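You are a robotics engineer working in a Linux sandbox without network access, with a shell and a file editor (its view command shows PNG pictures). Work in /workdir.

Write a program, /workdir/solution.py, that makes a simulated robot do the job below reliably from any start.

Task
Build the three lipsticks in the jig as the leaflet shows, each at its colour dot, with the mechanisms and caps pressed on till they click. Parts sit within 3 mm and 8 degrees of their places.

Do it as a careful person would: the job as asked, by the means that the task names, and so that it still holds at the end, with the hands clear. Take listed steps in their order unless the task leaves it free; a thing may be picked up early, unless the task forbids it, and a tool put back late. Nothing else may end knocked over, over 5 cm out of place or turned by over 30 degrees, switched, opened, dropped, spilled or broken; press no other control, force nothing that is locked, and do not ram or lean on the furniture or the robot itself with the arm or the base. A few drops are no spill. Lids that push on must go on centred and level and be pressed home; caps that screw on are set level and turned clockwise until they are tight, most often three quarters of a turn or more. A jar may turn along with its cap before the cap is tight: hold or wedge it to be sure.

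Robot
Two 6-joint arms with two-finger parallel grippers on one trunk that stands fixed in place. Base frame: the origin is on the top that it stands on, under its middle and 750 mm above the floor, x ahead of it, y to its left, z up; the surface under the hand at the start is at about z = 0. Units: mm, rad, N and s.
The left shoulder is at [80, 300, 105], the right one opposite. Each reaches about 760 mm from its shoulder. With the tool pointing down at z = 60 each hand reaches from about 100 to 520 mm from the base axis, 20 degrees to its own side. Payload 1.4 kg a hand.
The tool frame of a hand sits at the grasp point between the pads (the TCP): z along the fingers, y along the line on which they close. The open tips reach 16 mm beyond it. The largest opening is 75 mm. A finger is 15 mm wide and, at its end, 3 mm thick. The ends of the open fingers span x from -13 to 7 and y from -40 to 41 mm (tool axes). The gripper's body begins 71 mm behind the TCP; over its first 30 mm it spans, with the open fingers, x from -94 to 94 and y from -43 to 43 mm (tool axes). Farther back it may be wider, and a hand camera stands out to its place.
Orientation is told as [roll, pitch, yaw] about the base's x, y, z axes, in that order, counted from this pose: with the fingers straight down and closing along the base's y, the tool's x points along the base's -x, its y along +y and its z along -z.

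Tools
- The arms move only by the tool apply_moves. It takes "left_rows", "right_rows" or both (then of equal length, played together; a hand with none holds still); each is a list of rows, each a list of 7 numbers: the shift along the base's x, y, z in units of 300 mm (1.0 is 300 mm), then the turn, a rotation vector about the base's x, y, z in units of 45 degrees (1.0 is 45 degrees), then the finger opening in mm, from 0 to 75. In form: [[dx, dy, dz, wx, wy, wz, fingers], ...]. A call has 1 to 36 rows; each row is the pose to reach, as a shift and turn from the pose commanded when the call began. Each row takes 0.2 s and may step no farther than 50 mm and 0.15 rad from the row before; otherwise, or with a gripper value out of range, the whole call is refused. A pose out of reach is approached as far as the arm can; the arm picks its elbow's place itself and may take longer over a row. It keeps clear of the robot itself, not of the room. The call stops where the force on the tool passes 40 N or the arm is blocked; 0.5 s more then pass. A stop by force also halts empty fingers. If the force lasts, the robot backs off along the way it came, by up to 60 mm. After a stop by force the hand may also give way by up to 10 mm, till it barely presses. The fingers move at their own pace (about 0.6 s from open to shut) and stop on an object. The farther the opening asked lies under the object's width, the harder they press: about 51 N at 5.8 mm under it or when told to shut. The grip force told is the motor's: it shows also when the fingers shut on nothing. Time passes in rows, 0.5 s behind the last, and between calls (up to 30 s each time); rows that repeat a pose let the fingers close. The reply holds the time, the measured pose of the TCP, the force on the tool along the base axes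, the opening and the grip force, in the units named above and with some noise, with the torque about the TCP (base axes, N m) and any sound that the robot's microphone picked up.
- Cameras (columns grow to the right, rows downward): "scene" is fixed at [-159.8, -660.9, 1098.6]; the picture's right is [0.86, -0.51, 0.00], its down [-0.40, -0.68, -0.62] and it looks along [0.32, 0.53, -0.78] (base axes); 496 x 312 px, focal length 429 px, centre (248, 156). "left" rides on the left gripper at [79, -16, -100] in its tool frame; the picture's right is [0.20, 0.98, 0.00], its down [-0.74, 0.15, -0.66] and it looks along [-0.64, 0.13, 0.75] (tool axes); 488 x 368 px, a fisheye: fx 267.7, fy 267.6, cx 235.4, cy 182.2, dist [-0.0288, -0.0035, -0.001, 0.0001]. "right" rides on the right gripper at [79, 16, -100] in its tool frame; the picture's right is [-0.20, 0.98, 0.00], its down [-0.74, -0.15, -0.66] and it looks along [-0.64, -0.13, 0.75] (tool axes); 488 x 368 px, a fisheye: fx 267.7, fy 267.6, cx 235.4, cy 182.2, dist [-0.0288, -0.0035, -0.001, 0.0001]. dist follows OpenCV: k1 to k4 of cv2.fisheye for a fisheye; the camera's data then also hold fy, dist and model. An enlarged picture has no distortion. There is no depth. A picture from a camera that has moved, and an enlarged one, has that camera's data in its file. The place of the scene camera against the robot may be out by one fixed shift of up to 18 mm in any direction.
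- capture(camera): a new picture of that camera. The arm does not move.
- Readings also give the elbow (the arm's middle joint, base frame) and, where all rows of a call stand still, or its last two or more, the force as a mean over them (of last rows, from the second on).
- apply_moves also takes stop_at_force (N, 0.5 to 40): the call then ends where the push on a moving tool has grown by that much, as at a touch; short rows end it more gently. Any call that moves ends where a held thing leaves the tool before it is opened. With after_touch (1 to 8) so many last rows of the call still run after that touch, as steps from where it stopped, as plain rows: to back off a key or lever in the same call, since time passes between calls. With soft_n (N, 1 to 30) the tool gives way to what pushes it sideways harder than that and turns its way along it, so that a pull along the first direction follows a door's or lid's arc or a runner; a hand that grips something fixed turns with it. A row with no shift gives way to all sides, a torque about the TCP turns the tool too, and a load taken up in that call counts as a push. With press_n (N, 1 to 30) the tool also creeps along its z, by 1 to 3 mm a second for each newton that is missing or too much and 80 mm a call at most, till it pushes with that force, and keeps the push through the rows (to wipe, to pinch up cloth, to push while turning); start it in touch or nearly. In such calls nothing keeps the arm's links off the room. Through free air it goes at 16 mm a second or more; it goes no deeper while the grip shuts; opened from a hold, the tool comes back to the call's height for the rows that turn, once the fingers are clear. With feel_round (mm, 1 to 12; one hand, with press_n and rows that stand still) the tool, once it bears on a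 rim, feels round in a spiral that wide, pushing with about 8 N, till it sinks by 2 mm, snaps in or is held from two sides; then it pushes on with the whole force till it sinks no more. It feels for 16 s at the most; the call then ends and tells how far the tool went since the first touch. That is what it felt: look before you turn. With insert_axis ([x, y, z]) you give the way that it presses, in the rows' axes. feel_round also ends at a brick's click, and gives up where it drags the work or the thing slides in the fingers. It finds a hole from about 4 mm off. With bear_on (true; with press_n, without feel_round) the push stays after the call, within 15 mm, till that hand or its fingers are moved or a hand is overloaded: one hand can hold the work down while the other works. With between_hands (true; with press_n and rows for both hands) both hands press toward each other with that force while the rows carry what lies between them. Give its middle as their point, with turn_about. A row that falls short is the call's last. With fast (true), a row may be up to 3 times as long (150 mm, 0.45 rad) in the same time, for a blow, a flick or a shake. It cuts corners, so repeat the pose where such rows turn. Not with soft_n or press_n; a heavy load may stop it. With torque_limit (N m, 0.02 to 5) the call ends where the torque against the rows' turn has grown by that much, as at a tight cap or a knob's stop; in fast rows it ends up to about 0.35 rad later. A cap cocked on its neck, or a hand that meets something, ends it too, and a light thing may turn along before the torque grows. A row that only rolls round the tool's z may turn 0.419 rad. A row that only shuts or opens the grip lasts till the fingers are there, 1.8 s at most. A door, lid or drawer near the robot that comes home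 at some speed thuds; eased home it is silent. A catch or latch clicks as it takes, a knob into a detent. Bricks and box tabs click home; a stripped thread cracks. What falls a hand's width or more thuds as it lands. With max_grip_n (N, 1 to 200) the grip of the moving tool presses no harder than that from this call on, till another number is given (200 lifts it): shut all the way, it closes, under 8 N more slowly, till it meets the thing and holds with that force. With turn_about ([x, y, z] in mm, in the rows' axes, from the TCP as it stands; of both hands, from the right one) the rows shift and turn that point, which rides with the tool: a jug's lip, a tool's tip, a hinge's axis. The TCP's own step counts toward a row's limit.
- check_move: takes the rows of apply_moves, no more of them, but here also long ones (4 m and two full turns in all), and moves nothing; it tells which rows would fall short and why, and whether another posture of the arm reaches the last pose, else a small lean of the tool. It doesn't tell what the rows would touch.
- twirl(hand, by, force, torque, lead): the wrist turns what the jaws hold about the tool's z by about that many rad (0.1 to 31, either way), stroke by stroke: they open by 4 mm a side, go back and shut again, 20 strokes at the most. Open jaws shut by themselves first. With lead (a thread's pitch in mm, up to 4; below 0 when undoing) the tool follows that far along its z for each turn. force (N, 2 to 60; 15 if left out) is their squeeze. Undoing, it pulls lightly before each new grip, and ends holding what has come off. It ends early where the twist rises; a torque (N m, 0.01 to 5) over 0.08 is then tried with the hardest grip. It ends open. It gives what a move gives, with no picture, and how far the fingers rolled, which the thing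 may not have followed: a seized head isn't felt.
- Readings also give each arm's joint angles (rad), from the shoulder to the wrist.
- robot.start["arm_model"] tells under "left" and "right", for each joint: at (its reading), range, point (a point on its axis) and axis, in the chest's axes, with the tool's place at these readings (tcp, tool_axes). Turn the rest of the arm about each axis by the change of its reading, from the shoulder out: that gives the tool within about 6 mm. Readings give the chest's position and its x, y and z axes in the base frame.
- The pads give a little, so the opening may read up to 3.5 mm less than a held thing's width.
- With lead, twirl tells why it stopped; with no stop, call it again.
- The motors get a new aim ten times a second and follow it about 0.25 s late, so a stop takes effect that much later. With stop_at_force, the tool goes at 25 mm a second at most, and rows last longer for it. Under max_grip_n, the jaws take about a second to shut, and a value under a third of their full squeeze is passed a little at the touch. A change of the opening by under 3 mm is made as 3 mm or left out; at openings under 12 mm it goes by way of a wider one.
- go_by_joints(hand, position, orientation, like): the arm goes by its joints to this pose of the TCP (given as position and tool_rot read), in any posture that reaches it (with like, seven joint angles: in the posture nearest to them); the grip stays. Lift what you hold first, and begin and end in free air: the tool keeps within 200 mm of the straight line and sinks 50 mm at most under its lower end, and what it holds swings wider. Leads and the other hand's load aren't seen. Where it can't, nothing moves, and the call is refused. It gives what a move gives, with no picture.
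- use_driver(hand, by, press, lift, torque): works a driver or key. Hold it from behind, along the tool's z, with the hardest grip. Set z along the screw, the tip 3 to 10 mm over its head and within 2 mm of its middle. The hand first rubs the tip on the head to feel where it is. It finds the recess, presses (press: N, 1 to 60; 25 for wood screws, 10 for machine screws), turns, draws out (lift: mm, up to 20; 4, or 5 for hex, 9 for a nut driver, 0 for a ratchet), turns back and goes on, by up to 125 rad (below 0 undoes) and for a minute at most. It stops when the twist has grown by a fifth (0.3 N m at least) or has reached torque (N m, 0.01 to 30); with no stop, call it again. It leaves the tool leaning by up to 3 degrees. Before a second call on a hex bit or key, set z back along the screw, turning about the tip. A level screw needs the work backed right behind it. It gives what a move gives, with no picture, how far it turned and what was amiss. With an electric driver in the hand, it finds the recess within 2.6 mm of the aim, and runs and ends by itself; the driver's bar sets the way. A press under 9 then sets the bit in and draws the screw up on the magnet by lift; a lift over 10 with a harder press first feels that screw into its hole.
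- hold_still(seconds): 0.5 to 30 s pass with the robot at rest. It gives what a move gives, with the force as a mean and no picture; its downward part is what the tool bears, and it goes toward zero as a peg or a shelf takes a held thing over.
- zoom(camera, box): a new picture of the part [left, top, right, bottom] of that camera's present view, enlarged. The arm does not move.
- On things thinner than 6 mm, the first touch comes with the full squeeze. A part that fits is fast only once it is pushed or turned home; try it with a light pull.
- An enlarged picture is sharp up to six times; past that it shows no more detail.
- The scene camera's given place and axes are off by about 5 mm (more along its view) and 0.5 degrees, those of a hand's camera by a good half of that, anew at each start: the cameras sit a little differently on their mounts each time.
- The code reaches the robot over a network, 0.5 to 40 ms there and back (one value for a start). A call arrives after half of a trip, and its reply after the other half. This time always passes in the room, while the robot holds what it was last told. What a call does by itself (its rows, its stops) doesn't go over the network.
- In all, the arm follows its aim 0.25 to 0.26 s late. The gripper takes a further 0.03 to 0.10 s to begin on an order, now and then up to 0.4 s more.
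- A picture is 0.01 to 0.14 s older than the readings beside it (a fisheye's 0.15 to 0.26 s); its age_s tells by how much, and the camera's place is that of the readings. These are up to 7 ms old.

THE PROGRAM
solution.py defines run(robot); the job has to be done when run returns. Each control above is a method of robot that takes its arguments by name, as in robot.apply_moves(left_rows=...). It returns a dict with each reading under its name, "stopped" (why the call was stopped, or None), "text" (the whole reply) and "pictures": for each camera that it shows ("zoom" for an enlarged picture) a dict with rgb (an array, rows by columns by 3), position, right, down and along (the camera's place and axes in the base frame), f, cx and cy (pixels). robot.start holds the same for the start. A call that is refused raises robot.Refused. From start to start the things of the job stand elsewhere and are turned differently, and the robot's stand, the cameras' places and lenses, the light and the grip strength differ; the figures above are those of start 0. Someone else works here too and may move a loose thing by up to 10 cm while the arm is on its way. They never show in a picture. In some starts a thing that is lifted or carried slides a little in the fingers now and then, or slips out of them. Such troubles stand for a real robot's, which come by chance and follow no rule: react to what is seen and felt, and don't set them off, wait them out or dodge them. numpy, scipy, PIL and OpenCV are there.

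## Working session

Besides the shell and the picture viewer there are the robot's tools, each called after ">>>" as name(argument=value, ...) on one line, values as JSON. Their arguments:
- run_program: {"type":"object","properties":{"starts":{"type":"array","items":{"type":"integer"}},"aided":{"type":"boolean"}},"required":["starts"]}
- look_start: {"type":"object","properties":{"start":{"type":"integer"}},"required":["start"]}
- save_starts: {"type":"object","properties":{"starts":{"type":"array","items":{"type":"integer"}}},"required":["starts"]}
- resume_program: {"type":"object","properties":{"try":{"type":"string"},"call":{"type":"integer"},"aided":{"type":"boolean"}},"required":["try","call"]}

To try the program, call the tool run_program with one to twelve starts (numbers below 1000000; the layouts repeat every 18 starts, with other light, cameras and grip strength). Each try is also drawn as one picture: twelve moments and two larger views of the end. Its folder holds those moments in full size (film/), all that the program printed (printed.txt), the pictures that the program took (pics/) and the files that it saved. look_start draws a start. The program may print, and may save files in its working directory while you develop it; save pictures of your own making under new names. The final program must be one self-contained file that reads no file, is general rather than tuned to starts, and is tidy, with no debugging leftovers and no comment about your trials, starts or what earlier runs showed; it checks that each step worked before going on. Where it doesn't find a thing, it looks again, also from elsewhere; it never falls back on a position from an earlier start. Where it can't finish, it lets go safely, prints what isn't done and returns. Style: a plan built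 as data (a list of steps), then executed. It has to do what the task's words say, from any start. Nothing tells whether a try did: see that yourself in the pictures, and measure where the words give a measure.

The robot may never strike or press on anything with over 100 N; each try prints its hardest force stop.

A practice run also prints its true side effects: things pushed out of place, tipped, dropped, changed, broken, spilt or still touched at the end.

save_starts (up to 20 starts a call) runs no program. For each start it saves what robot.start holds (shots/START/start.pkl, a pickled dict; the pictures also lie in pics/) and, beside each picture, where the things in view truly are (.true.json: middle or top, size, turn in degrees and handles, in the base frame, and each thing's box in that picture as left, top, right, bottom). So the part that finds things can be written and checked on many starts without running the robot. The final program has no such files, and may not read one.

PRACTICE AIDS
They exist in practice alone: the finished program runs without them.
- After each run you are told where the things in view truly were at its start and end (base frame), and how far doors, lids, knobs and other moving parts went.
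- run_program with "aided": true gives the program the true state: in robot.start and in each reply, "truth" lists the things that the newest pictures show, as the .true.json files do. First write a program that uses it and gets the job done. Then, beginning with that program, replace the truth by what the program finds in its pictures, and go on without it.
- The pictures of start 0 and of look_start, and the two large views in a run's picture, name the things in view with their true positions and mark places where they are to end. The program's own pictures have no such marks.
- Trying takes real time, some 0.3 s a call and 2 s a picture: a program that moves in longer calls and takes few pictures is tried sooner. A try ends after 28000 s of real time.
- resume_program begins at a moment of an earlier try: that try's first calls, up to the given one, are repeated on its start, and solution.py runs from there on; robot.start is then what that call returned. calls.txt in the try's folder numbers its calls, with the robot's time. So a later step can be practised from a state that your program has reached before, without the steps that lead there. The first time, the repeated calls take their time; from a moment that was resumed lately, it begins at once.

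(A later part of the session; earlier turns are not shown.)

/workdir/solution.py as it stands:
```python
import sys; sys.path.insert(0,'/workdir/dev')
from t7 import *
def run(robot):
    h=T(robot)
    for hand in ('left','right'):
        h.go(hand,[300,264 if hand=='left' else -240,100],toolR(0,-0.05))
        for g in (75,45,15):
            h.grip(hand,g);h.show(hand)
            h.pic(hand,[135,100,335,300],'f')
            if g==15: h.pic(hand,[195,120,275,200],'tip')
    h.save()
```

```bash
cd /workdir && cat dev/src/20_shapes.py dev/src/30_vision.py
```

```text
# ---------------------------------------------------------------- shapes
# An outline is an array of points on edges: their places, then their tangents.

def circle(centre, radius, count):
    angle = 2 * np.pi * (np.arange(count) + 0.5) / count
    cos, sin, zero = np.cos(angle), np.sin(angle), np.zeros(count)
    return np.c_[np.add(centre, radius * np.c_[cos, sin, zero]), -sin, cos, zero]


def line(start, end, count):
    start, end = np.array(start, float), np.array(end, float)
    share = (np.arange(count)[:, None] + 0.5) / count
    return np.c_[start + share * (end - start), np.tile(unit(end - start), (count, 1))]


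class Turned:
    """A round part: its section as (radius, height), the corners of the section that show as
    rims, and the sides of it that show as silhouettes. The origin is in the middle of its foot."""

    def __init__(self, section, rims, sides):
        self.section, self.rims, self.sides = np.array(section, float), rims, sides
        self.radius, self.height = self.section.max(0)
        self.middle = UP * self.height / 2
        self.reach = np.hypot(self.radius, self.height / 2)
        solid = np.zeros((700, 140), np.uint8)
        cv2.fillPoly(solid, [np.round((self.section + [0, 5]) * 10).astype(np.int32)], 1)
        self.solid = cv2.erode(solid, np.ones((3, 3))).astype(bool)

    def contains(self, points):
        column = np.minimum(np.hypot(points[..., 0], points[..., 1]) * 10 + 0.5, 139)
        return self.solid[np.clip(points[..., 2] * 10 + 50.5, 0, 699).astype(int), column.astype(int)]

    def outline(self, eye):
        edges = [circle(UP * z, r, int(4 * r) + 12) for r, z in self.section[self.rims]]
        for k in self.sides:
            (r0, z0), (r1, z1) = self.section[k:k + 2]
            level = r0 + (r1 - r0) * (eye[2] - z0) / (z1 - z0)
            if abs(level) < np.hypot(*eye[:2]):
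                for side in (-1, 1):
                    angle = np.arctan2(eye[1], eye[0]) + side * np.arccos(level / np.hypot(*eye[:2]))
                    way = np.array([np.cos(angle), np.sin(angle), 0])
                    edges.append(line(way * r0 + UP * z0, way * r1 + UP * z1, int(abs(z1 - z0) / 1.5) + 1))
        return np.vstack(edges)


class Jig:
    """The jig's top, with its origin on the mouth of the middle hole and its dots toward -x."""
    TOP, DEPTH, MOUTH = 20.0, 12.0, 13.3
    HOLES = np.array([[0, 66.0, 0], [0, 0, 0], [0, -66.0, 0]])
    DOTS = HOLES - [25, 0, 0]
    CORNERS = np.array([[-36.0, -112, 0], [28, -112, 0], [28, 112, 0], [-36, 112, 0]])
    middle, reach = np.zeros(3), 120.0

    def contains(self, points):
        x, y, z = np.moveaxis(points, -1, 0)
        return (z < -0.3) & (np.hypot(x, (y + 33) % 66 - 33) > 12.7) & (abs(x + 4) < 32) & (abs(y) < 112)

    def outline(self, eye=None):
        sides = zip(self.CORNERS, np.roll(self.CORNERS, -1, 0))
        return np.vstack([circle(hole, self.MOUTH, 36) for hole in self.HOLES]
                         + [circle(dot, 6.5, 28) for dot in self.DOTS]
                         + [line(a, b, int(np.linalg.norm(b - a) / 3.5)) for a, b in sides])


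class Fingers:
    """The two fingers at an opening, in the tool's frame."""
    BACK = np.array([[5.3, 19.2, -40], [5.0, 7.5, -11.4], [4.6, 3.0, 15.5]])
    FLARE = np.array([[-6.4, 0, 16], [-18.6, 0.1, 2.5], [-47.9, 2.05, -30]])
    TIP = np.array([4.2, 1.5, 17.0])
    PINCH = np.array([-1.0, 0, 16.0])
    middle, reach = np.array([0, 0, -28.0]), 110.0

    def __init__(self, opening):
        self.opening = opening

    def contains(self, points):
        """True within the fingers or the gripper's body, with a margin."""
        x, y, z = np.moveaxis(points, -1, 0)
        out = abs(y) - self.opening / 2
        thick = np.interp(z, [-70, -11, 16], [34, 8.5, 4])
        finger = (z < 17.6) & (x < 6.5) & (x > 0.9 * z - 22) & (out > 0.04 * (16 - z) - 0.9) & (out < thick)
        return finger | ((z < -58) & (x < 12) & (abs(y) < 62))

    def outline(self, eye=None):
        edges = [line(self.TIP - [0, 0.3, 0], self.TIP + [0, 0.3, 0], 3)]
        for path in (self.BACK, self.FLARE):
            edges += [line(a, b, 20)[2:-2] for a, b in zip(path, path[1:])]
        one = np.vstack(edges) + [0, self.opening / 2, 0, 0, 0, 0]
        return np.vstack([one, one * [1, -1, 1, 1, -1, 1]])


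SHAPES = {
    'base': Turned([(0, 0), (11.3, 0), (12, 0.6), (12, 30), (10.8, 30), (10, 29.2), (10, 2), (0, 2)],
                   rims=[2, 3, 4, 5], sides=[2]),
    'weight': Turned([(0, 0), (8.3, 0), (9, 0.6), (9, 10.4), (8, 11.4), (0, 11.4)],
                     rims=[2, 3, 4], sides=[2]),
    'mechanism': Turned([(0, 0), (8.5, 0), (9.7, 1.35), (9.7, 13.95), (12, 13.95), (12, 15.95), (9.7, 15.95),
                         (9.7, 30.45), (8.4, 32), (8.4, 54), (7.35, 54), (6.55, 53.1), (6.55, 22), (0, 22)],
                        rims=[2, 4, 5, 7, 8, 9, 10, 11], sides=[2]),
    'bullet': Turned([(0, 0), (5.4, 0), (6.15, 0.7), (6.15, 11), (5.8, 11), (5.8, 32), (3.7, 37), (0, 39)],
                     rims=[2, 4, 6], sides=[2, 4, 5]),
    'collar': Turned([(10.8, 0), (12, 0), (12, 9), (10.8, 9), (10.1, 8.2), (10.1, 0.6)],
                     rims=[1, 2, 3, 4, 5], sides=[1]),
    'cap': Turned([(10, 0), (12, 0), (12, 38.5), (10.5, 40), (0, 40), (0, 38), (10, 38)],
                  rims=[1, 2, 3], sides=[1]),
}
JIG = Jig()
Body = namedtuple('Body', 'shape pose')


def blocked(points, eye, body):
    """Which of the points the body hides from the eye."""
    points, eye = body.pose.inward(points), body.pose.inward(eye)
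    way = unit(eye - points)
    nearest = ((body.shape.middle - points) * way).sum(-1)
    hidden = np.linalg.norm(points + way * nearest[:, None] - body.shape.middle, axis=-1) < body.shape.reach
    start = np.maximum(nearest[hidden] - body.shape.reach, 0.5)
    steps = start[:, None] + np.linspace(0, 2 * body.shape.reach, 130)
    rays = points[hidden, None] + way[hidden, None] * steps[..., None]
    hidden[hidden] = body.shape.contains(rays).any(-1)
    return hidden


# ---------------------------------------------------------------- pictures

Fit = namedtuple('Fit', 'pose support count covariance')


def spread(shift, spin, axes=np.eye(3)):
    """Covariance of a pose from standard deviations along and about the given axes."""
    frame = np.kron(np.eye(2), axes)
    return frame @ np.diag(np.r_[np.broadcast_to(shift, 3), np.broadcast_to(spin, 3)] ** 2) @ frame.T


def sample(image, pixels, method=cv2.INTER_LINEAR):
    """The image's values at (column, row) places of any array shape."""
    flat = np.clip(pixels.reshape(-1, 2) - 0.5, -9, 9999).astype(np.float32)
    padded = np.pad(flat, ((0, -len(flat) % 512), (0, 0))).reshape(-1, 512, 2)
    values = cv2.remap(image, padded, None, method).reshape(padded.shape[0] * 512, -1)
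    return values[:len(flat)].reshape(pixels.shape[:-1] + (-1,))


def edge_field(image):
    """Edge direction at each pixel as (cos, sin) of the doubled angle of its normal. The length is
    near 1 on the crest of a clear edge. Also returns the gradient that counts as mere grain."""
    gx, gy = (cv2.Sobel(image, -1, *order) / 8 for order in ((1, 0), (0, 1)))
    xx, yy, xy = (gx * gx).sum(-1), (gy * gy).sum(-1), (gx * gy).sum(-1)
    grain = float(max(0.004, 2.5 * np.sqrt(np.percentile((xx + yy)[xx + yy > 0], 35))))
    crest = cv2.dilate(xx + yy, np.ones((5, 5))) + grain ** 2
    return np.dstack([(xx - yy) / crest, 2 * xy / crest]), grain


def doubled(normals):
    return np.stack([normals[..., 0] ** 2 - normals[..., 1] ** 2, 2 * normals[..., 0] * normals[..., 1]], -1)


class Picture:
    """An undistorted picture, the pose of its camera and the bodies that stand before all else."""

    def __init__(self, data, camera, screens=()):
        self.camera, self.screens = camera, list(screens)
        self.f, self.centre = data['f'], np.array([data['cx'], data['cy']])
        self.image = cv2.GaussianBlur(data['rgb'].astype(np.float32) / 255, (0, 0), 0.9)
        self.size = np.array(self.image.shape[1::-1])
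        self.field, self.grain = edge_field(self.image)

    def project(self, points):
        local = self.camera.inward(points)
        return self.centre + self.f * local[..., :2] / np.maximum(local[..., 2:], 1.0)

    def scale(self, point):
        """Pixels to a millimetre at the point."""
        return self.f / max(self.camera.inward(point)[2], 1.0)

    def ground(self, pixels, height):
        """Where the rays of the pixels meet a level plane."""
        rays = np.insert((np.asarray(pixels, float) - self.centre) / self.f, 2, 1.0, -1) @ self.camera.R.T
        return self.camera.p + rays * (self.camera.p[2] - height) / np.maximum(-rays[..., 2:], 0.35)

    def shows(self, points, others=()):
        pixels = self.project(points)
        seen = ((pixels > 4) & (pixels < self.size - 4)).all(-1)
        for body in [*self.screens, *others]:
            seen[seen] = ~blocked(points[seen], self.camera.p, body)
        return seen

    def outline(self, bodies, others=()):
        """The edges of the bodies that this picture should show."""
        edges = []
        for shape, pose in bodies:
            own = shape.outline(pose.inward(self.camera.p))
            edges.append(np.c_[pose.outward(own[:, :3]), own[:, 3:] @ pose.R.T])
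        edges = np.vstack(edges)
        solid = [body for body in bodies if isinstance(body.shape, Turned)]
        return edges[self.shows(edges[:, :3], [*solid, *others])]

    def linearise(self, edges, origin):
        """Pixels and normals of the edges, and how the pixels follow a change of pose about origin."""
        points = edges[:, :3]
        pixels = self.project(points)
        rates = np.stack([(self.project(points + 0.01 * way) - pixels) / 0.01 for way in np.eye(3)], -2)
        along = unit(np.einsum('ni,nij->nj', edges[:, 3:], rates))
        swing = np.cross(np.eye(3), (points - origin)[:, None])
        return pixels, along[:, ::-1] * [1, -1], np.concatenate([rates, swing @ rates], 1)

    def probe(self, pixels, normals, reach):
        """Distance along each normal to the likeliest edge, and how clear that edge is (0 to 1)."""
        steps = span(reach + 1, 0.5)
        places = pixels[:, None] + normals[:, None] * steps[:, None]
        values = sample(self.image, places, cv2.INTER_CUBIC)
        slope, steps = np.linalg.norm(values[:, 2:] - values[:, :-2], axis=-1), steps[1:-1]
        left, mid, right = slope[:, :-2], slope[:, 1:-1], slope[:, 2:]
        agree = unit(sample(self.field, places[:, 2:-2])) @ doubled(normals)[..., None]
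        clear = (mid >= left) * (mid >= right) * np.clip(2 * agree[..., 0] - 0.8, 0, 1)
        clear = clear * mid ** 2 / (mid ** 2 + self.grain ** 2)
        best = np.argmax(clear * mid ** 0.3 * np.exp(-(steps[1:-1] / reach) ** 2), 1)
        left, mid, right, clear = (a[np.arange(len(pixels)), best] for a in (left, mid, right, clear))
        return steps[best + 1] + 0.25 * (left - right) / np.minimum(left - 2 * mid + right, -1e-9), clear

    def search(self, edges, pose, changes, blur):
        """Of the poses that the changes give, the one that lays the edges best on the picture."""
        pixels, normals, rates = self.linearise(edges[::max(1, len(edges) // 130)], pose.p)
        smooth, wanted = cv2.GaussianBlur(self.field, (0, 0), blur), doubled(normals).astype(np.float32)
        scores = [np.einsum('cnk,nk->c', sample(smooth, pixels + np.tensordot(part, rates, (1, 1))), wanted)
                  for part in np.array_split(changes, len(changes) // 4000 + 1)]
        return pose.nudged(changes[np.argmax(np.concatenate(scores))])

    def fit(self, bodies, prior, others=(), changes=None, blur=2.0, reaches=(4, 3, 2, 1.5)):
        """Moves the bodies as one onto the picture's edges. The pose is that of the first body, and
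        prior is its covariance; the changes are searched first. Support is the share of edges met."""
        expected = pose = bodies[0].pose
        riders = [Body(shape, expected.inverse() @ own) for shape, own in bodies]
        stiffness = np.linalg.inv(prior)

        def edges_at(where):
            return self.outline([Body(shape, where @ own) for shape, own in riders], others)

        edges = edges_at(pose)
        if changes is not None and len(edges) >= 12:
            pose = self.search(edges, pose, changes, blur)
            edges = edges_at(pose)
        if len(edges) < 12:
            return Fit(expected, 0.0, len(edges), prior)
        own = np.c_[pose.inward(edges[:, :3]), edges[:, 3:] @ pose.R]
        worth = min(1.0, 60 / len(edges)) / 0.4 ** 2
        for reach in reaches:
            pixels, normals, rates = self.linearise(np.c_[pose.outward(own[:, :3]), own[:, 3:] @ pose.R.T], pose.p)
            offset, clear = self.probe(pixels, normals, reach)
            rates = (rates @ normals[..., None])[..., 0]
            change, pull = np.zeros(6), stiffness @ pose.change_to(expected)
            for _ in range(4):
                miss = offset - rates @ change
                weight = worth * clear / (1 + (miss / (0.35 * reach)) ** 2)
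                information = stiffness + rates.T @ (rates * weight[:, None])
                change = np.linalg.solve(information, pull + rates.T @ (weight * offset))
            pose = pose.nudged(change)
        support = float(np.mean(clear * np.exp(-(miss / 1.2) ** 2)))
        return Fit(pose, support, len(edges), np.linalg.inv(information))

    def from_above(self, height, step):
        """The edge field of a level plane as seen from above, and the place of each of its cells."""
        corners = self.ground(grid([0, self.size[0]], [0, self.size[1]]), height)
        low = np.maximum(corners.min(0)[:2], [-50, -750])
        high = np.maximum(np.minimum(corners.max(0)[:2], [620, 750]), low + 10 * step)
        x, y = np.meshgrid(np.arange(low[0], high[0], step), np.arange(low[1], high[1], step))
        places = np.dstack([x, y, np.full_like(x, height)])
        pixels = self.project(places)
        inside = ((pixels > 2) & (pixels < self.size - 2)).all(-1)
        top = sample(self.image, np.clip(pixels, 1, self.size - 1))
        return edge_field(top)[0] * inside[..., None].astype(np.float32), places


def match(top_field, edges, step):
    """How well flat edges, given about their origin, meet the field at each of its cells."""
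    cells = np.round(edges[:, :2] / step).astype(int)
    half = np.abs(cells).max(0)
    kernel = np.zeros((2 * half[1] + 1, 2 * half[0] + 1, 2), np.float32)
    np.add.at(kernel, (cells[:, 1] + half[1], cells[:, 0] + half[0]), -doubled(edges[:, 3:5]) / len(edges))
    return sum(cv2.filter2D(top_field[..., k], -1, kernel[..., k], borderType=cv2.BORDER_CONSTANT) for k in (0, 1))


def peaks(scores, count, apart):
    """Indices of the highest local maxima."""
    rows, columns = np.nonzero(scores >= cv2.dilate(scores, np.ones((apart, apart))))
    order = np.argsort(-scores[rows, columns])[:count]
    return list(zip(rows[order], columns[order]))


def find_jig(picture):
    """Searches a whole picture, whose camera may be some degrees off, for the jig."""
    step, guesses = 2.0, []
    top_field, places = picture.from_above(JIG.TOP, step)
    top_field = cv2.GaussianBlur(top_field, (0, 0), 1.2)
    for yaw, size in grid(span(24, 4) * DEG, 1 + span(0.12, 0.04)):
        spin = turn(UP * yaw)
        scores = match(top_field, np.c_[JIG.outline()[:, :3] @ spin.T * size, JIG.outline()[:, 3:] @ spin.T], step)
        for cell in peaks(scores, 2, 15):
            place = picture.camera.p + (places[cell] - picture.camera.p) / size
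            guesses.append((scores[cell], Pose(place, spin)))
    guesses.sort(key=lambda guess: -guess[0])
    fits = [picture.fit([Body(JIG, pose)], spread(20.0, 5 * DEG), reaches=(8, 6, 5, 4, 3, 2, 1.5))
            for _, pose in guesses[:8]]
    return max(fits, key=lambda fit: fit.support * min(1, fit.count / 250))
```

```bash
cd /workdir && cat dev/h.py dev/kin.py dev/t7.py; cat mont.py
```

```text
"""dev harness"""
import pickle, time
import numpy as np
from scipy.spatial.transform import Rotation as Rot
R0=np.diag([-1.,1.,-1.])
def rpy2R(r): return Rot.from_euler('xyz',r).as_matrix()@R0
def R2rpy(R): return Rot.from_matrix(R@R0.T).as_euler('xyz')
def toolR(yaw,tilt=0.):
    """yaw about z; tilt>0: fingers point outward"""
    return Rot.from_euler('z',yaw).as_matrix()@Rot.from_euler('y',-tilt).as_matrix()@R0
BASE={'left':np.array([60.,300.]),'right':np.array([60.,-300.])}
def az(hand,p): return float(np.arctan2(p[1]-BASE[hand][1],p[0]-BASE[hand][0]))
class H:
    def __init__(s,robot):
        s.r=robot; s.last=robot.start; s.log=[]; s.g={'left':75,'right':75}; s.truth=robot.start.get('truth')
    def pose(s,h): return np.array(s.last[h+'_position']),rpy2R(s.last[h+'_tool_rot'])
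    def note(s,r):
        if 'clock' in r: s.last=r
        if r.get('truth'): s.truth=r['truth']
        return r
    def rel(s,h,d,w=(0,0,0),g=None,hold=0,step=30,**kw):
        d=np.array(d,float);w=np.array(w,float)
        if g is not None: s.g[h]=g
        n=int(max(1,np.ceil(np.linalg.norm(d)/step),np.ceil(np.linalg.norm(w)/0.12)))
        rows=[list(d*k/n/300)+list(w*k/n/(np.pi/4))+[s.g[h]] for k in range(1,n+1)]
        rows+=[rows[-1]]*hold
        return s.note(s.r.apply_moves(**{h+'_rows':rows},**kw))
    def goto(s,h,p,R,g=None,it=2,**kw):
        for k in range(it):
            p0,Rc=s.pose(h)
            r=s.rel(h,np.array(p)-p0,Rot.from_matrix(R@Rc.T).as_rotvec(),g,hold=1,**kw)
        return r
    def pic(s,cam,box=None,tag='',hand=None):
        r=s.r.capture(camera=cam) if box is None else s.r.zoom(camera=cam,box=[float(b) for b in box])
        s.note(r)
        p=r['pictures'][cam if box is None else 'zoom']
        s.log.append(dict(tag=tag,cam=cam,box=box,pic=p,read={k:v for k,v in s.last.items() if k not in('pictures','text','truth')},truth=r.get('truth')))
        return p
    def save(s): pickle.dump(s.log,open('log.pkl','wb'))
    def show(s,h,tag=''):
        r=s.last
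        print(tag,r[h+'_position'],r[h+'_tool_rot'],r[h+'_joint angles'],'F',r[h+'_wrist_force'],'w',r[h+'_width'],r[h+'_grasp_force'],r['stopped'])
import numpy as np, pickle
from scipy.spatial.transform import Rotation as Rot
from scipy.optimize import least_squares
from h import *
J=[0,1,3,4,5,6]
class Arm:
    def __init__(s,start,hand):
        m=start['arm_model'][hand]; c=np.array(start['chest position'])
        s.at=np.array(m['at'])[J]; s.rng=np.array(m['range'])[J]
        s.pt=np.array(m['point'])[J]+c; s.ax=np.array(m['axis'])[J]; s.ax/=np.linalg.norm(s.ax,axis=1)[:,None]
        s.p0=np.array(m['tcp'])+c; s.R0=Rot.from_matrix(np.array(m['tool_axes']).T).as_matrix()
    def fk(s,q,full=False):
        R=np.eye(3);t=np.zeros(3);P=[];A=[]
        for j in range(6):
            P.append(R@s.pt[j]+t);A.append(R@s.ax[j])
            Rj=Rot.from_rotvec(s.ax[j]*(q[j]-s.at[j])).as_matrix()
            t=t+R@(s.pt[j]-Rj@s.pt[j]);R=R@Rj
        if full: return R@s.p0+t,R@s.R0,np.array(P),np.array(A)
        return R@s.p0+t,R@s.R0
    def jac(s,q):
        p,R,P,A=s.fk(q,True)
        return np.vstack([np.cross(A,p-P).T,A.T])
    def ik(s,p,R,q0=None):
        q=np.array(s.at if q0 is None else q0,float)
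        for k in range(40):
            pp,RR=s.fk(q); e=np.r_[p-pp,200*Rot.from_matrix(R@RR.T).as_rotvec()]
            if np.linalg.norm(e)<1e-3: break
            Jm=s.jac(q)*np.array([1,1,1,200,200,200])[:,None]
            dq=np.linalg.solve(Jm.T@Jm+25*np.eye(6),Jm.T@e); q+=dq*min(1,0.4/max(abs(dq).max(),1e-9))
        return q,np.linalg.norm(e)
    def margin(s,q): return min((q-s.rng[:,0]).min(),(s.rng[:,1]-q).min())
"""experiments on start 7 with a hard-coded calibration (dev only)"""
from kin import *
DQ={'left':np.radians([0.55,-0.6,0.68,-2.02,0.45,-2.3]),'right':np.radians([-0.86,-0.2,0.2,0.05,0.05,1.3])}
ZO=-2.5
class T(H):
    def __init__(s,robot):
        super().__init__(robot); s.arms={k:Arm(pickle.load(open('/workdir/shots/7/start.pkl','rb')),k) for k in DQ}
    def q(s,h): return s.arms[h].ik(*s.pose(h),np.array(s.last[h+'_joint angles'])[J])[0]
    def true(s,h):
        p,R=s.arms[h].fk(s.q(h)+DQ[h]); return p+[0,0,ZO],R
    def go(s,h,p,R,g=None,it=2,**kw):
        q,e=s.arms[h].ik(np.array(p,float)-[0,0,ZO],R,s.q(h))
        if s.arms[h].margin(q-DQ[h])<0 or e>1: print('unreachable',p,q)
        return s.goto(h,*s.arms[h].fk(q-DQ[h]),g,it,**kw)
    def grip(s,h,g,**kw):
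        r=s.rel(h,[0,0,0],g=g,hold=3,**kw); return r
    def save(s):
        pickle.dump(s.log,open('log.pkl','wb'))
    def things(s,*words):
        for t in s.truth or []:
            if any(w in t['name'] for w in words): print('    ',t['name'],t['centre'],'tilt',t['tilt'],t['foot_top_z'])
import sys
from PIL import Image, ImageDraw
def mont(files,out,cols=2,scale=1.0,label=True):
    ims=[Image.open(f).convert('RGB') for f in files]
    ims=[i.resize((int(i.width*scale),int(i.height*scale)),Image.LANCZOS) for i in ims]
    w=max(i.width for i in ims);h=max(i.height for i in ims)
    rows=(len(ims)+cols-1)//cols
    M=Image.new('RGB',(w*cols,h*rows))
    for k,i in enumerate(ims):
        if label: ImageDraw.Draw(i).text((3,3),'/'.join(files[k].split('/')[-3:]).replace('/pics',''),fill=(255,255,0))
        M.paste(i,((k%cols)*w,(k//cols)*h))
    M.save(out)
if __name__=='__main__':
    mont(sys.argv[4:],sys.argv[1],int(sys.argv[2]),float(sys.argv[3]))
```

View /workdir/start0/pics/000_scene.png

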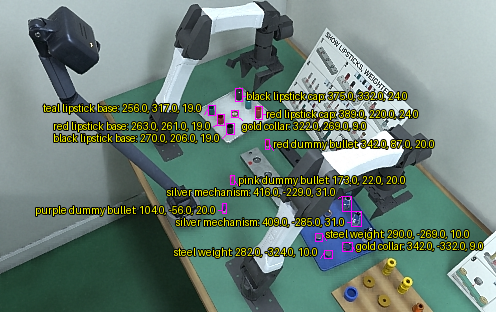

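```bash
cd /workdir && cat tab.py; python3 tab.py; cat dev/cal0.py; ls runs/008_start25 runs/008_start25/pics | head -60
```

```text
import json,pickle,numpy as np
for s in range(18):
    st=pickle.load(open(f'shots/{s}/start.pkl','rb'))
    T={}
    for c in ['scene','left','right']:
        for t in json.load(open(f'shots/{s}/pics/000_{c}.true.json'))['things']:
            T[(t['name'],tuple(t['centre']))]=t
    p=st['pictures']['scene']
    print(s,'cam',p['position'],'f',p['f'],p['rgb'].shape,'L',st['left_position'],'R',st['right_position'], st['pictures']['left']['f'],st['pictures']['left']['rgb'].shape)
    print('   ','; '.join(f"{k[0].replace('lipstick ','').replace('dummy ','').replace('silver ','').replace('steel ','').replace('gold ','')} {int(k[1][0])},{int(k[1][1])}" for k in sorted(T)))
print(st.keys())
0 cam [-159.8 -660.9 1098.6] f 428.6 (312, 496, 3) L [397.6, 297.0, 105.6] R [398.5, -297.5, 125.5] 267.7 (368, 488, 3)
    black base 270,206; black cap 375,332; collar 322,269; collar 342,-332; collar 357,-221; pink bullet 173,22; purple bullet 104,-56; red bullet 342,87; red base 263,261; red cap 389,220; mechanism 409,-285; mechanism 416,-229; weight 282,-324; weight 290,-269; weight 297,-213; teal base 256,317
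1 cam [-217.1 -461.2  749.6] f 428.6 (312, 496, 3) L [397.8, 297.1, 112.7] R [398.5, -297.0, 119.5] 267.7 (368, 488, 3)
    black base 199,446; black cap 282,588; collar 191,39; collar 217,-71; collar 240,517; pink bullet 380,346; purple bullet 336,321; red bullet 154,296; red base 183,500; red cap 314,481; mechanism 250,52; mechanism 263,-2; weight 133,25; weight 146,-30; weight 158,-84; teal base 167,554
2 cam [ -48.5 -798.5  517.3] f 428.6 (312, 496, 3) L [397.0, 297.1, 125.5] R [397.4, -297.2, 120.9] 267.7 (368, 488, 3)
    black base 209,90; black cap 303,224; collar 256,157; collar 312,-245; collar 329,-355; pink bullet 419,-45; purple bullet 334,-102; red base 197,145; red cap 326,115; mechanism 371,-236; mechanism 380,-291; mechanism 388,-346; weight 253,-254; weight 261,-309; weight 269,-364; teal base 186,200
3 cam [-104.7 -312.4  849.4] f 424.5 (312, 496, 3) L [397.5, 296.6, 114.4] R [397.3, -296.6, 121.1] 267.7 (368, 488, 3)
    black base 227,340; black cap 386,381; collar 307,361; collar 331,-253; collar 333,-141; pink bullet 344,104; purple bullet 296,-39; red bullet 340,-42; red base 254,389; red cap 332,283; mechanism 392,-198; mechanism 393,-142; weight 271,-252; weight 272,-196; weight 273,-141; teal base 281,439
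4 cam [-38.5 112.1 949.3] f 312.9 (312, 496, 3) L [398.6, 297.3, 118.4] R [398.2, -296.9, 120.9] 267.7 (368, 488, 3)
    black base 217,164; black cap 340,273; collar 279,219; collar 313,-375; collar 315,-263; pink bullet 234,-113; red bullet 423,49; red base 219,220; red cap 337,161; mechanism 373,-376; mechanism 374,-320; mechanism 375,-264; weight 253,-374; weight 254,-318; weight 255,-262; teal base 220,276
5 cam [-102.   345.9  808. ] f 359.3 (312, 496, 3) L [396.1, 296.8, 113.7] R [398.2, -296.8, 120.3] 267.7 (368, 488, 3)
    black base 286,136; black cap 431,212; collar 335,-401; collar 339,-289; collar 359,174; pink bullet 200,-169; purple bullet 110,159; red bullet 441,-134; red base 301,190; red cap 402,104; mechanism 397,-347; mechanism 399,-291; weight 275,-399; weight 277,-343; weight 279,-287; teal base 316,244
6 cam [-297.  -663.8 1055.6] f 428.6 (312, 496, 3) L [397.1, 296.9, 104.3] R [398.3, -297.3, 118.7] 267.7 (368, 488, 3)
    black base 203,134; black cap 333,235; collar 268,184; collar 334,-380; collar 349,-269; pink bullet 333,-190; purple bullet 410,86; red bullet 138,-63; red base 209,190; red cap 323,123; mechanism 401,-332; mechanism 408,-277; weight 275,-372; weight 282,-317; weight 289,-261; teal base 214,246
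7 cam [-18.5 -34.5 961.3] f 428.6 (312, 496, 3) L [396.4, 297.1, 114.1] R [397.9, -297.1, 121.2] 267.7 (368, 488, 3)
    black base 258,199; black cap 359,329; collar 309,264; collar 315,-186; collar 317,-298; pink bullet 340,46; purple bullet 90,-11; red bullet 339,88; red base 249,255; red cap 377,218; mechanism 375,-185; mechanism 376,-241; weight 255,-187; weight 256,-243; weight 257,-299; teal base 240,310
8 cam [-254.7 -533.  1078.9] f 428.6 (312, 496, 3) L [396.9, 296.9, 111.8] R [398.2, -297.4, 119.0] 267.7 (368, 488, 3)
    black base 240,221; black cap 374,314; collar 225,-261; collar 279,-163; collar 307,267; pink bullet 335,-56; purple bullet 483,244; red bullet 449,214; red base 248,276; red cap 359,204; mechanism 277,-290; mechanism 304,-241; mechanism 331,-192; weight 199,-183; weight 227,-134; teal base 256,331
9 cam [-53.4   5.1 928.2] f 428.6 (312, 496, 3) L [397.0, 296.6, 120.2] R [397.9, -297.1, 124.5] 267.7 (368, 488, 3)
    black base 284,204; black cap 384,334; collar 271,-267; collar 296,-158; collar 334,269; pink bullet 183,29; purple bullet 171,271; red bullet 346,117; red base 275,259; red cap 402,224; mechanism 342,-226; mechanism 355,-171; weight 213,-253; weight 225,-199; weight 238,-144; teal base 266,315
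10 cam [ -7.8 -97.4 958.4] f 428.6 (312, 496, 3) L [397.3, 297.0, 113.6] R [397.8, -297.5, 120.2] 267.7 (368, 488, 3)
    black base 252,239; black cap 382,339; collar 317,289; collar 328,-159; collar 339,-271; pink bullet 156,-33; purple bullet 177,92; red bullet 97,150; red base 257,295; red cap 371,228; mechanism 388,-153; mechanism 393,-209; weight 268,-165; weight 274,-221; weight 279,-277; teal base 262,351
11 cam [  4.5 113.4 946.1] f 428.6 (312, 496, 3) L [397.8, 297.5, 116.2] R [397.2, -297.0, 121.7] 267.7 (368, 488, 3)
    black base 319,137; black cap 462,217; collar 269,-264; collar 311,-368; collar 391,177; pink bullet 379,6; purple bullet 191,-32; red bullet 226,207; red base 332,192; red cap 436,109; mechanism 324,-241; mechanism 345,-293; weight 213,-287; weight 234,-339; weight 256,-391; teal base 346,246
12 cam [-269.7 -528.2  646. ] f 397.9 (312, 496, 3) L [398.3, 296.9, 116.2] R [397.6, -297.3, 120.9] 267.7 (368, 488, 3)
    black cap 286,526; collar 205,-50; collar 206,509; collar 246,54; pink bullet 153,263; purple bullet 337,204; red bullet 406,396; red cap 229,430; mechanism 260,-72; mechanism 281,-20; mechanism 302,32; weight 149,-28; weight 169,24; weight 190,76; teal base 183,588; teal cap 257,478
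13 cam [-160.5 -793.9  599.9] f 428.6 (312, 496, 3) L [396.5, 296.7, 105.0] R [398.2, -297.3, 123.3] 267.7 (368, 488, 3)
    black base 179,-11; black cap 243,140; collar 211,65; collar 324,-470; collar 325,-358; pink bullet 338,-213; red bullet 194,-293; red base 156,40; red cap 289,38; mechanism 384,-471; mechanism 384,-415; mechanism 385,-359; weight 264,-470; weight 264,-414; weight 265,-358; teal base 133,91
14 cam [-291.7  481.7  598.8] f 428.6 (312, 496, 3) L [397.4, 296.8, 114.2] R [397.2, -297.7, 121.6] 267.7 (368, 488, 3)
    black base 250,219; black cap 378,322; collar 286,-139; collar 291,-251; collar 314,271; pink bullet 398,145; purple bullet 53,144; red bullet 156,-186; red base 254,275; red cap 369,210; mechanism 346,-137; mechanism 349,-193; weight 226,-142; weight 229,-198; weight 231,-254; teal base 258,331
15 cam [-206.5  364.9  858.9] f 371.4 (312, 496, 3) L [396.5, 296.9, 117.8] R [398.0, -297.0, 125.1] 267.7 (368, 488, 3)
    black base 217,125; black cap 311,260; collar 264,-272; collar 264,192; collar 273,-383; pink bullet 340,-75; purple bullet 479,-425; red bullet 405,-259; red base 205,180; red cap 334,150; mechanism 324,-267; mechanism 328,-322; weight 204,-277; weight 209,-332; weight 213,-388; teal base 194,235
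16 cam [-146.5 -257.8  948.9] f 428.6 (312, 496, 3) L [187.4, 628.0, 112.9] R [397.8, -296.9, 121.4] 267.7 (368, 488, 3)
    black base 167,420; black cap 264,552; collar 215,486; collar 354,-83; collar 368,28; pink bullet 79,3; purple bullet 133,268; red bullet 457,411; red base 156,475; red cap 285,442; mechanism 421,-35; mechanism 428,21; weight 294,-75; weight 302,-19; weight 309,36; teal base 146,530
17 cam [-751.8 -971.6 1043.6] f 428.6 (312, 496, 3) L [396.5, 297.6, 114.3] R [397.7, -296.9, 120.9] 267.7 (368, 488, 3)
    black base 204,171; black cap 346,253; collar 275,212; collar 311,-252; collar 315,-364; pink bullet 501,-350; red base 217,225; red cap 321,144; mechanism 371,-250; mechanism 373,-306; mechanism 375,-362; weight 251,-254; weight 253,-310; weight 255,-366; teal base 229,280; teal cap 334,198
dict_keys(['stopped', 'text', 'clock', 'left_position', 'left_tool_rot', 'left_wrist_force', 'left_moment', 'left_width', 'left_grasp_force', 'left_joint angles', 'left_elbow', 'right_position', 'right_tool_rot', 'right_wrist_force', 'right_moment', 'right_width', 'right_grasp_force', 'right_joint angles', 'right_elbow', 'chest position', 'chest axes', 'pictures', 'arm_model'])
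import sys; sys.path.insert(0,'/workdir/dev')
from fit0 import *
from kin import *
np.set_printoptions(suppress=True,linewidth=160,precision=2)
st=pickle.load(open('shots/7/start.pkl','rb'))
JC=np.array([282.5,23.5,16.])
def mount(h):
    s=-1 if h=='left' else 1
    return np.array([79,s*15.7,-99.6]),Rot.from_rotvec([-0.6005,-0.4874,1.3055]).as_matrix() if h=='left' else None
for run in ('007_start7','007_start25'):
    L=pickle.load(open(f'runs/{run}/log.pkl','rb'));F=pickle.load(open(f'/tmp/{run}_jig.pkl','rb'))
    arms={h:Arm(st,h) for h in ('left','right')};MT={}
    for h in arms:
        P=[];Rs=[]
        for e in L:
            if e['cam']==h:
                c=Cam(e['pic']);Rt=rpy2R(e['read'][h+'_tool_rot']);P.append(Rt.T@(c.p-e['read'][h+'_position']));Rs.append(Rt.T@c.R)
        MT[h]=(np.mean(P,0),Rot.from_matrix(Rs).mean().as_matrix());print(h,MT[h][0],np.round(Rot.from_matrix(MT[h][1]).as_rotvec(),4).tolist())
    D=[]
    for f in F:
        e=L[f['i']];h=e['cam'];c=Cam(e['pic']);Rt=c.R@MT[h][1].T;pt=c.p-Rt@MT[h][0]
        q,_=arms[h].ik(pt,Rt,np.array(e['read'][h+'_joint angles'])[J])
        p,R,P,A=arms[h].fk(q,True)
        ms=[(1.0,(P[1]+P[2])/2,1),(0.9,(P[2]+P[3])/2,2),(0.45,P[4],3),(0.4,P[5],4),(0.7,p-R[:,2]*100,5)]
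        tau=np.array([sum(A[j]@np.cross((x-P[j])/1000,[0,0,-9.81*m]) for m,x,k in ms if k>=j) for j in range(6)])
        D.append((h,q,tau,f['R'],f['p']))
    for use in (0,1):
        def res(x,pr=True):
            out=[]
            for h,q,tau,Rm,pm in D:
                y=x[5:23] if h=='left' else x[23:41]
                p,R=arms[h].fk(q+y[:6]+use*y[12:18]*tau)
                Rc=R@MT[h][1]@Rot.from_rotvec(y[6:9]).as_matrix();pc=p+R@(MT[h][0]+y[9:12])
                Rj=Rot.from_rotvec([0,0,x[3]]).as_matrix()
                jc=Rc.T@(JC+x[:3]-pc); jm=Rm.T@(JC-pm)*(1+x[4])
                out.append(np.r_[jc-jm,np.degrees(Rot.from_matrix(Rc.T@Rj@Rm).as_rotvec())*2])
            out=np.array(out)
            if not pr: return out
            pri=np.r_[[1/30,1/30,1/30,1,1],np.tile([10]*6+[100]*3+[1/4]*3+[10]*6,2)]*.3
            return np.r_[out.ravel(),x*pri]
        r=least_squares(res,np.zeros(41),x_scale='jac');x=r.x;o=res(x,False)
        print(run,use,'rms',np.sqrt((o**2).mean(0))/[1,1,1,2,2,2],'jig',x[:3],np.degrees(x[3]),x[4])
        for y in (x[5:23],x[23:]): print('   dq',np.degrees(y[:6]),'mount',np.degrees(y[6:9]),y[9:12],'comp',np.degrees(y[12:]))
runs/008_start25:
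calls.txt
film
film.png
log.pkl
pics
printed.txt
solution.py

runs/008_start25/pics:
000_left.json
000_left.png
000_right.json
000_right.png
000_scene.json
000_scene.png
007_zoom.json
007_zoom.png
010_zoom.json
010_zoom.png
016_right.json
016_right.png
017_zoom.json
017_zoom.png
033_zoom.json
033_zoom.png
037_zoom.json
037_zoom.png
043_right.json
043_right.png
044_zoom.json
044_zoom.png
060_zoom.json
060_zoom.png
063_zoom.json
063_zoom.png
069_right.json
069_right.png
070_zoom.json
070_zoom.png
086_zoom.json
086_zoom.png
089_zoom.json
089_zoom.png
095_left.json
095_left.png
096_zoom.json
096_zoom.png
112_zoom.json
112_zoom.png
115_zoom.json
115_zoom.png
121_left.json
121_left.png
122_zoom.json
122_zoom.png
137_zoom.json
137_zoom.png
141_zoom.json
141_zoom.png
```

```bash
cd /workdir && python3 mont.py /tmp/m.png 4 0.75 runs/008_start25/pics/{010,017,037,044,063,070,089,096,115,122,141}_zoom.png runs/008_start25/pics/121_left.png; cat runs/008_start25/solution.py; python3 -c "
import pickle
s=pickle.load(open('shots/7/start.pkl','rb'))
print(s['arm_model']); print(s['text']); print({k:v for k,v in s['pictures']['left'].items() if k!='rgb'})
"; cat shots/7/pics/000_scene.true.json | head -50
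```

```text
import sys; sys.path.insert(0,'/workdir/dev')
from t7 import *
def run(robot):
    h=T(robot)
    def study(hand,xy,zg,name,tilt=10):
        other='left' if hand=='right' else 'right'; s=1 if hand=='left' else -1
        R=toolR(az(hand,xy),np.radians(tilt))
        h.go(hand,[*xy,110],R,g=42,it=1); h.go(hand,[*xy,zg+30],R); h.go(hand,[*xy,zg],R)
        h.pic(hand,[155,90,315,250],name+' before')
        h.grip(hand,0); h.show(hand,name)
        h.go(hand,[*xy,110],R,it=1)
        h.pic(hand,[185,120,285,220],name+' held'); h.things(name)
        P=np.array([300,60*s,130.])
        h.go(hand,P,toolR(-s*0.6,np.radians(tilt)))
        y=az(other,P); d=np.array([np.cos(y),np.sin(y),0])
        h.go(other,P-d*75+[0,0,-5],toolR(y,np.radians(50)),g=75)
        p=h.pic(other,None,name+' side'); h.pic(other,[190,140,280,230],name+' side')
        h.go(other,P-d*150+[0,0,10],toolR(y,np.radians(40)),it=1)
        h.go(hand,[*xy,110],R,it=1); h.go(hand,[*xy,zg+1],R); h.grip(hand,42); h.go(hand,[*xy,110],R,it=1)
        h.go(other,[300,-s*280,130],toolR(0,0.1),it=1)
    study('left',[258,199],26,'black lipstick base')
    study('left',[377,218],36,'red lipstick cap')
    study('left',[339,88],33,'red dummy')
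    study('right',[375,-185],50,'mech')
    study('right',[256,-243],18,'weight')
    study('right',[315,-186],18,'collar')
    h.save()
{'left': {'at': [0.00646, 0.45029, 0.0, 1.31964, 1.39801, 1.56853, 0.00681], 'range': [[-2.58309, 3.01942], [-1.53589, 2.05949], [0.0, 0.0], [0.03491, 3.05433], [-1.53589, 1.53589], [0.03491, 3.10669], [-2.05949, 2.05949]], 'point': [[60.0, 300.0, -40.9], [80.0, 299.8, 0.0], [80.0, 299.8, 0.0], [194.9, 299.1, 237.7], [446.9, 297.5, 248.0], [484.5, 297.2, 173.0], [444.0, 297.4, 138.8]], 'axis': [[0.0, 0.0, -1.0], [0.0065, 1.0, 0.0], [0.0, 0.0, 0.0], [0.0065, 1.0, 0.0], [0.0065, 1.0, 0.0], [0.9996, -0.0065, -0.0265], [0.0265, 0.0021, 0.9996]], 'slides': [False, False, False, False, False, False, False], 'tcp': [396.6, 297.1, 9.0], 'tool_axes': [[-0.9997, -0.0004, 0.0265], [-0.0004, 1.0, -0.0021], [-0.0265, -0.0021, -0.9996]]}, 'right': {'at': [0.00628, 0.4578, 0.0, 1.28072, 1.43012, 1.56783, 0.00576], 'range': [[-2.58309, 3.01942], [-1.53589, 2.05949], [0.0, 0.0], [0.03491, 3.05433], [-1.53589, 1.53589], [0.03491, 3.10669], [-2.05949, 2.05949]], 'point': [[60.0, -300.0, -40.9], [80.0, -299.8, 0.0], [80.0, -299.8, 0.0], [196.7, -299.1, 236.9], [448.2, -297.5, 255.1], [485.7, -297.3, 180.1], [445.3, -297.5, 145.9]], 'axis': [[0.0, 0.0, 1.0], [-0.0063, 1.0, 0.0], [0.0, 0.0, 0.0], [-0.0063, 1.0, 0.0], [-0.0063, 1.0, 0.0], [-0.9996, -0.0063, 0.027], [-0.027, 0.0028, -0.9996]], 'slides': [False, False, False, False, False, False, False], 'tcp': [397.8, -297.1, 16.1], 'tool_axes': [[-0.9996, -0.0006, 0.027], [-0.0006, 1.0, 0.0028], [-0.027, 0.0028, -0.9996]]}}
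clock: 0.0
left_position: [396.4, 297.1, 114.1]
left_tool_rot: [-0.002, 0.026, 0.0]
left_wrist_force: [-0.5, 0.3, 0.6]
left_moment: [0.0, -0.01, 0.01]
left_width: 75.0
left_grasp_force: 0.1
left_joint angles: [0.007, 0.45, 0.0, 1.319, 1.398, 1.569, 0.007]
left_elbow: [194.9, 298.9, 342.8]
right_position: [397.9, -297.1, 121.2]
right_tool_rot: [0.004, 0.026, 0.0]
right_wrist_force: [-0.6, 0.7, 0.8]
right_moment: [0.0, -0.01, 0.02]
right_width: 75.0
right_grasp_force: 0.1
right_joint angles: [0.007, 0.457, 0.0, 1.281, 1.429, 1.567, 0.005]
right_elbow: [196.9, -299.1, 342.1]
chest position: [-0.2, 0.1, 104.9]
chest axes: [[1.0, 0.0, 0.0], [0.0, 1.0, 0.0], [0.0, 0.0, 1.0]]
{'position': array([320.9, 281.2, 215.9]), 'right': array([-0.2025,  0.9792,  0.0038]), 'down': array([0.7568, 0.154 , 0.6352]), 'along': array([ 0.6215,  0.1316, -0.7723]), 'f': 267.7, 'cx': 235.4, 'cy': 182.2, 'fy': 267.6, 'dist': array([-0.0288, -0.0035, -0.001 ,  0.0001]), 'model': 'fisheye', 'age_s': 0.219}
{"time_s": 0.0, "things": [{"name": "red lipstick base", "centre": [249.0, 255.0, 19.0], "size": [24.0, 24.0, 30.0], "yaw": -81.0, "tilt": 0, "foot_top_z": [4.0, 34.0], "box": [171, 148, 183, 162]}, {"name": "steel weight", "centre": [255.0, -187.0, 10.0], "size": [18.0, 18.0, 11.0], "yaw": -89.0, "tilt": 0, "foot_top_z": [4.0, 15.0], "box": [356, 218, 365, 227]}, {"name": "pink dummy bullet", "centre": [340.0, 46.0, 20.0], "size": [12.0, 12.0, 39.0], "yaw": 75.0, "tilt": 0, "foot_top_z": [0.0, 39.0], "box": [272, 147, 278, 157]}, {"name": "gold collar", "centre": [309.0, 264.0, 9.0], "size": [24.0, 24.0, 9.0], "yaw": -81.0, "tilt": 0, "foot_top_z": [4.0, 13.0], "box": [180, 128, 190, 139]}, {"name": "black lipstick base", "centre": [258.0, 199.0, 19.0], "size": [24.0, 24.0, 30.0], "yaw": -81.0, "tilt":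 0, "foot_top_z": [4.0, 34.0], "box": [195, 153, 206, 167]}, {"name": "steel weight", "centre": [256.0, -243.0, 10.0], "size": [18.0, 18.0, 11.0], "yaw": -89.0, "tilt": 0, "foot_top_z": [4.0, 15.0], "box": [380, 227, 390, 236]}, {"name": "red dummy bullet", "centre": [339.0, 88.0, 20.0], "size": [12.0, 12.0, 39.0], "yaw": 145.0, "tilt": 0, "foot_top_z": [0.0, 39.0], "box": [255, 142, 261, 151]}, {"name": "gold collar", "centre": [315.0, -186.0, 9.0], "size": [24.0, 24.0, 9.0], "yaw": -89.0, "tilt": 0, "foot_top_z": [4.0, 13.0], "box": [362, 192, 373, 203]}, {"name": "teal lipstick base", "centre": [240.0, 310.0, 19.0], "size": [24.0, 24.0, 30.0], "yaw": -81.0, "tilt": 0, "foot_top_z": [4.0, 34.0], "box": [148, 143, 161, 157]}, {"name": "steel weight", "centre": [257.0, -299.0, 10.0], "size": [18.0, 18.0, 11.0], "yaw": -89.0, "tilt": 0, "foot_top_z": [4.0, 15.0], "box": [405, 236, 415, 245]}, {"name": "purple dummy bullet", "centre": [90.0, -11.0, 20.0], "size": [12.0, 12.0, 39.0], "yaw": -21.0, "tilt": 0, "foot_top_z": [0.0, 39.0], "box": [257, 260, 263, 268]}, {"name": "gold collar", "centre": [317.0, -298.0, 9.0], "size": [24.0, 24.0, 9.0], "yaw": -89.0, "tilt": 0, "foot_top_z": [4.0, 13.0], "box": [410, 209, 422, 221]}, {"name": "silver mechanism", "centre": [375.0, -185.0, 31.0], "size": [24.0, 24.0, 54.0], "yaw": -89.0, "tilt": 0, "foot_top_z": [4.0, 58.0], "box": [370, 164, 384, 179]}, {"name": "red lipstick cap", "centre": [377.0, 218.0, 24.0], "size": [24.0, 24.0, 40.0], "yaw": -81.0, "tilt": 0, "foot_top_z": [4.0, 44.0], "box": [207, 105, 219, 121]}, {"name": "silver mechanism", "centre": [376.0, -241.0, 31.0], "size": [24.0, 24.0, 54.0], "yaw": -89.0, "tilt": 0, "foot_top_z": [4.0, 58.0], "box": [393, 172, 409, 187]}, {"name": "black lipstick cap", "centre": [359.0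, 329.0, 24.0], "size": [24.0, 24.0, 40.0], "yaw": -81.0, "tilt": 0, "foot_top_z": [4.0, 44.0], "box": [162, 96, 174, 113]}]}
```

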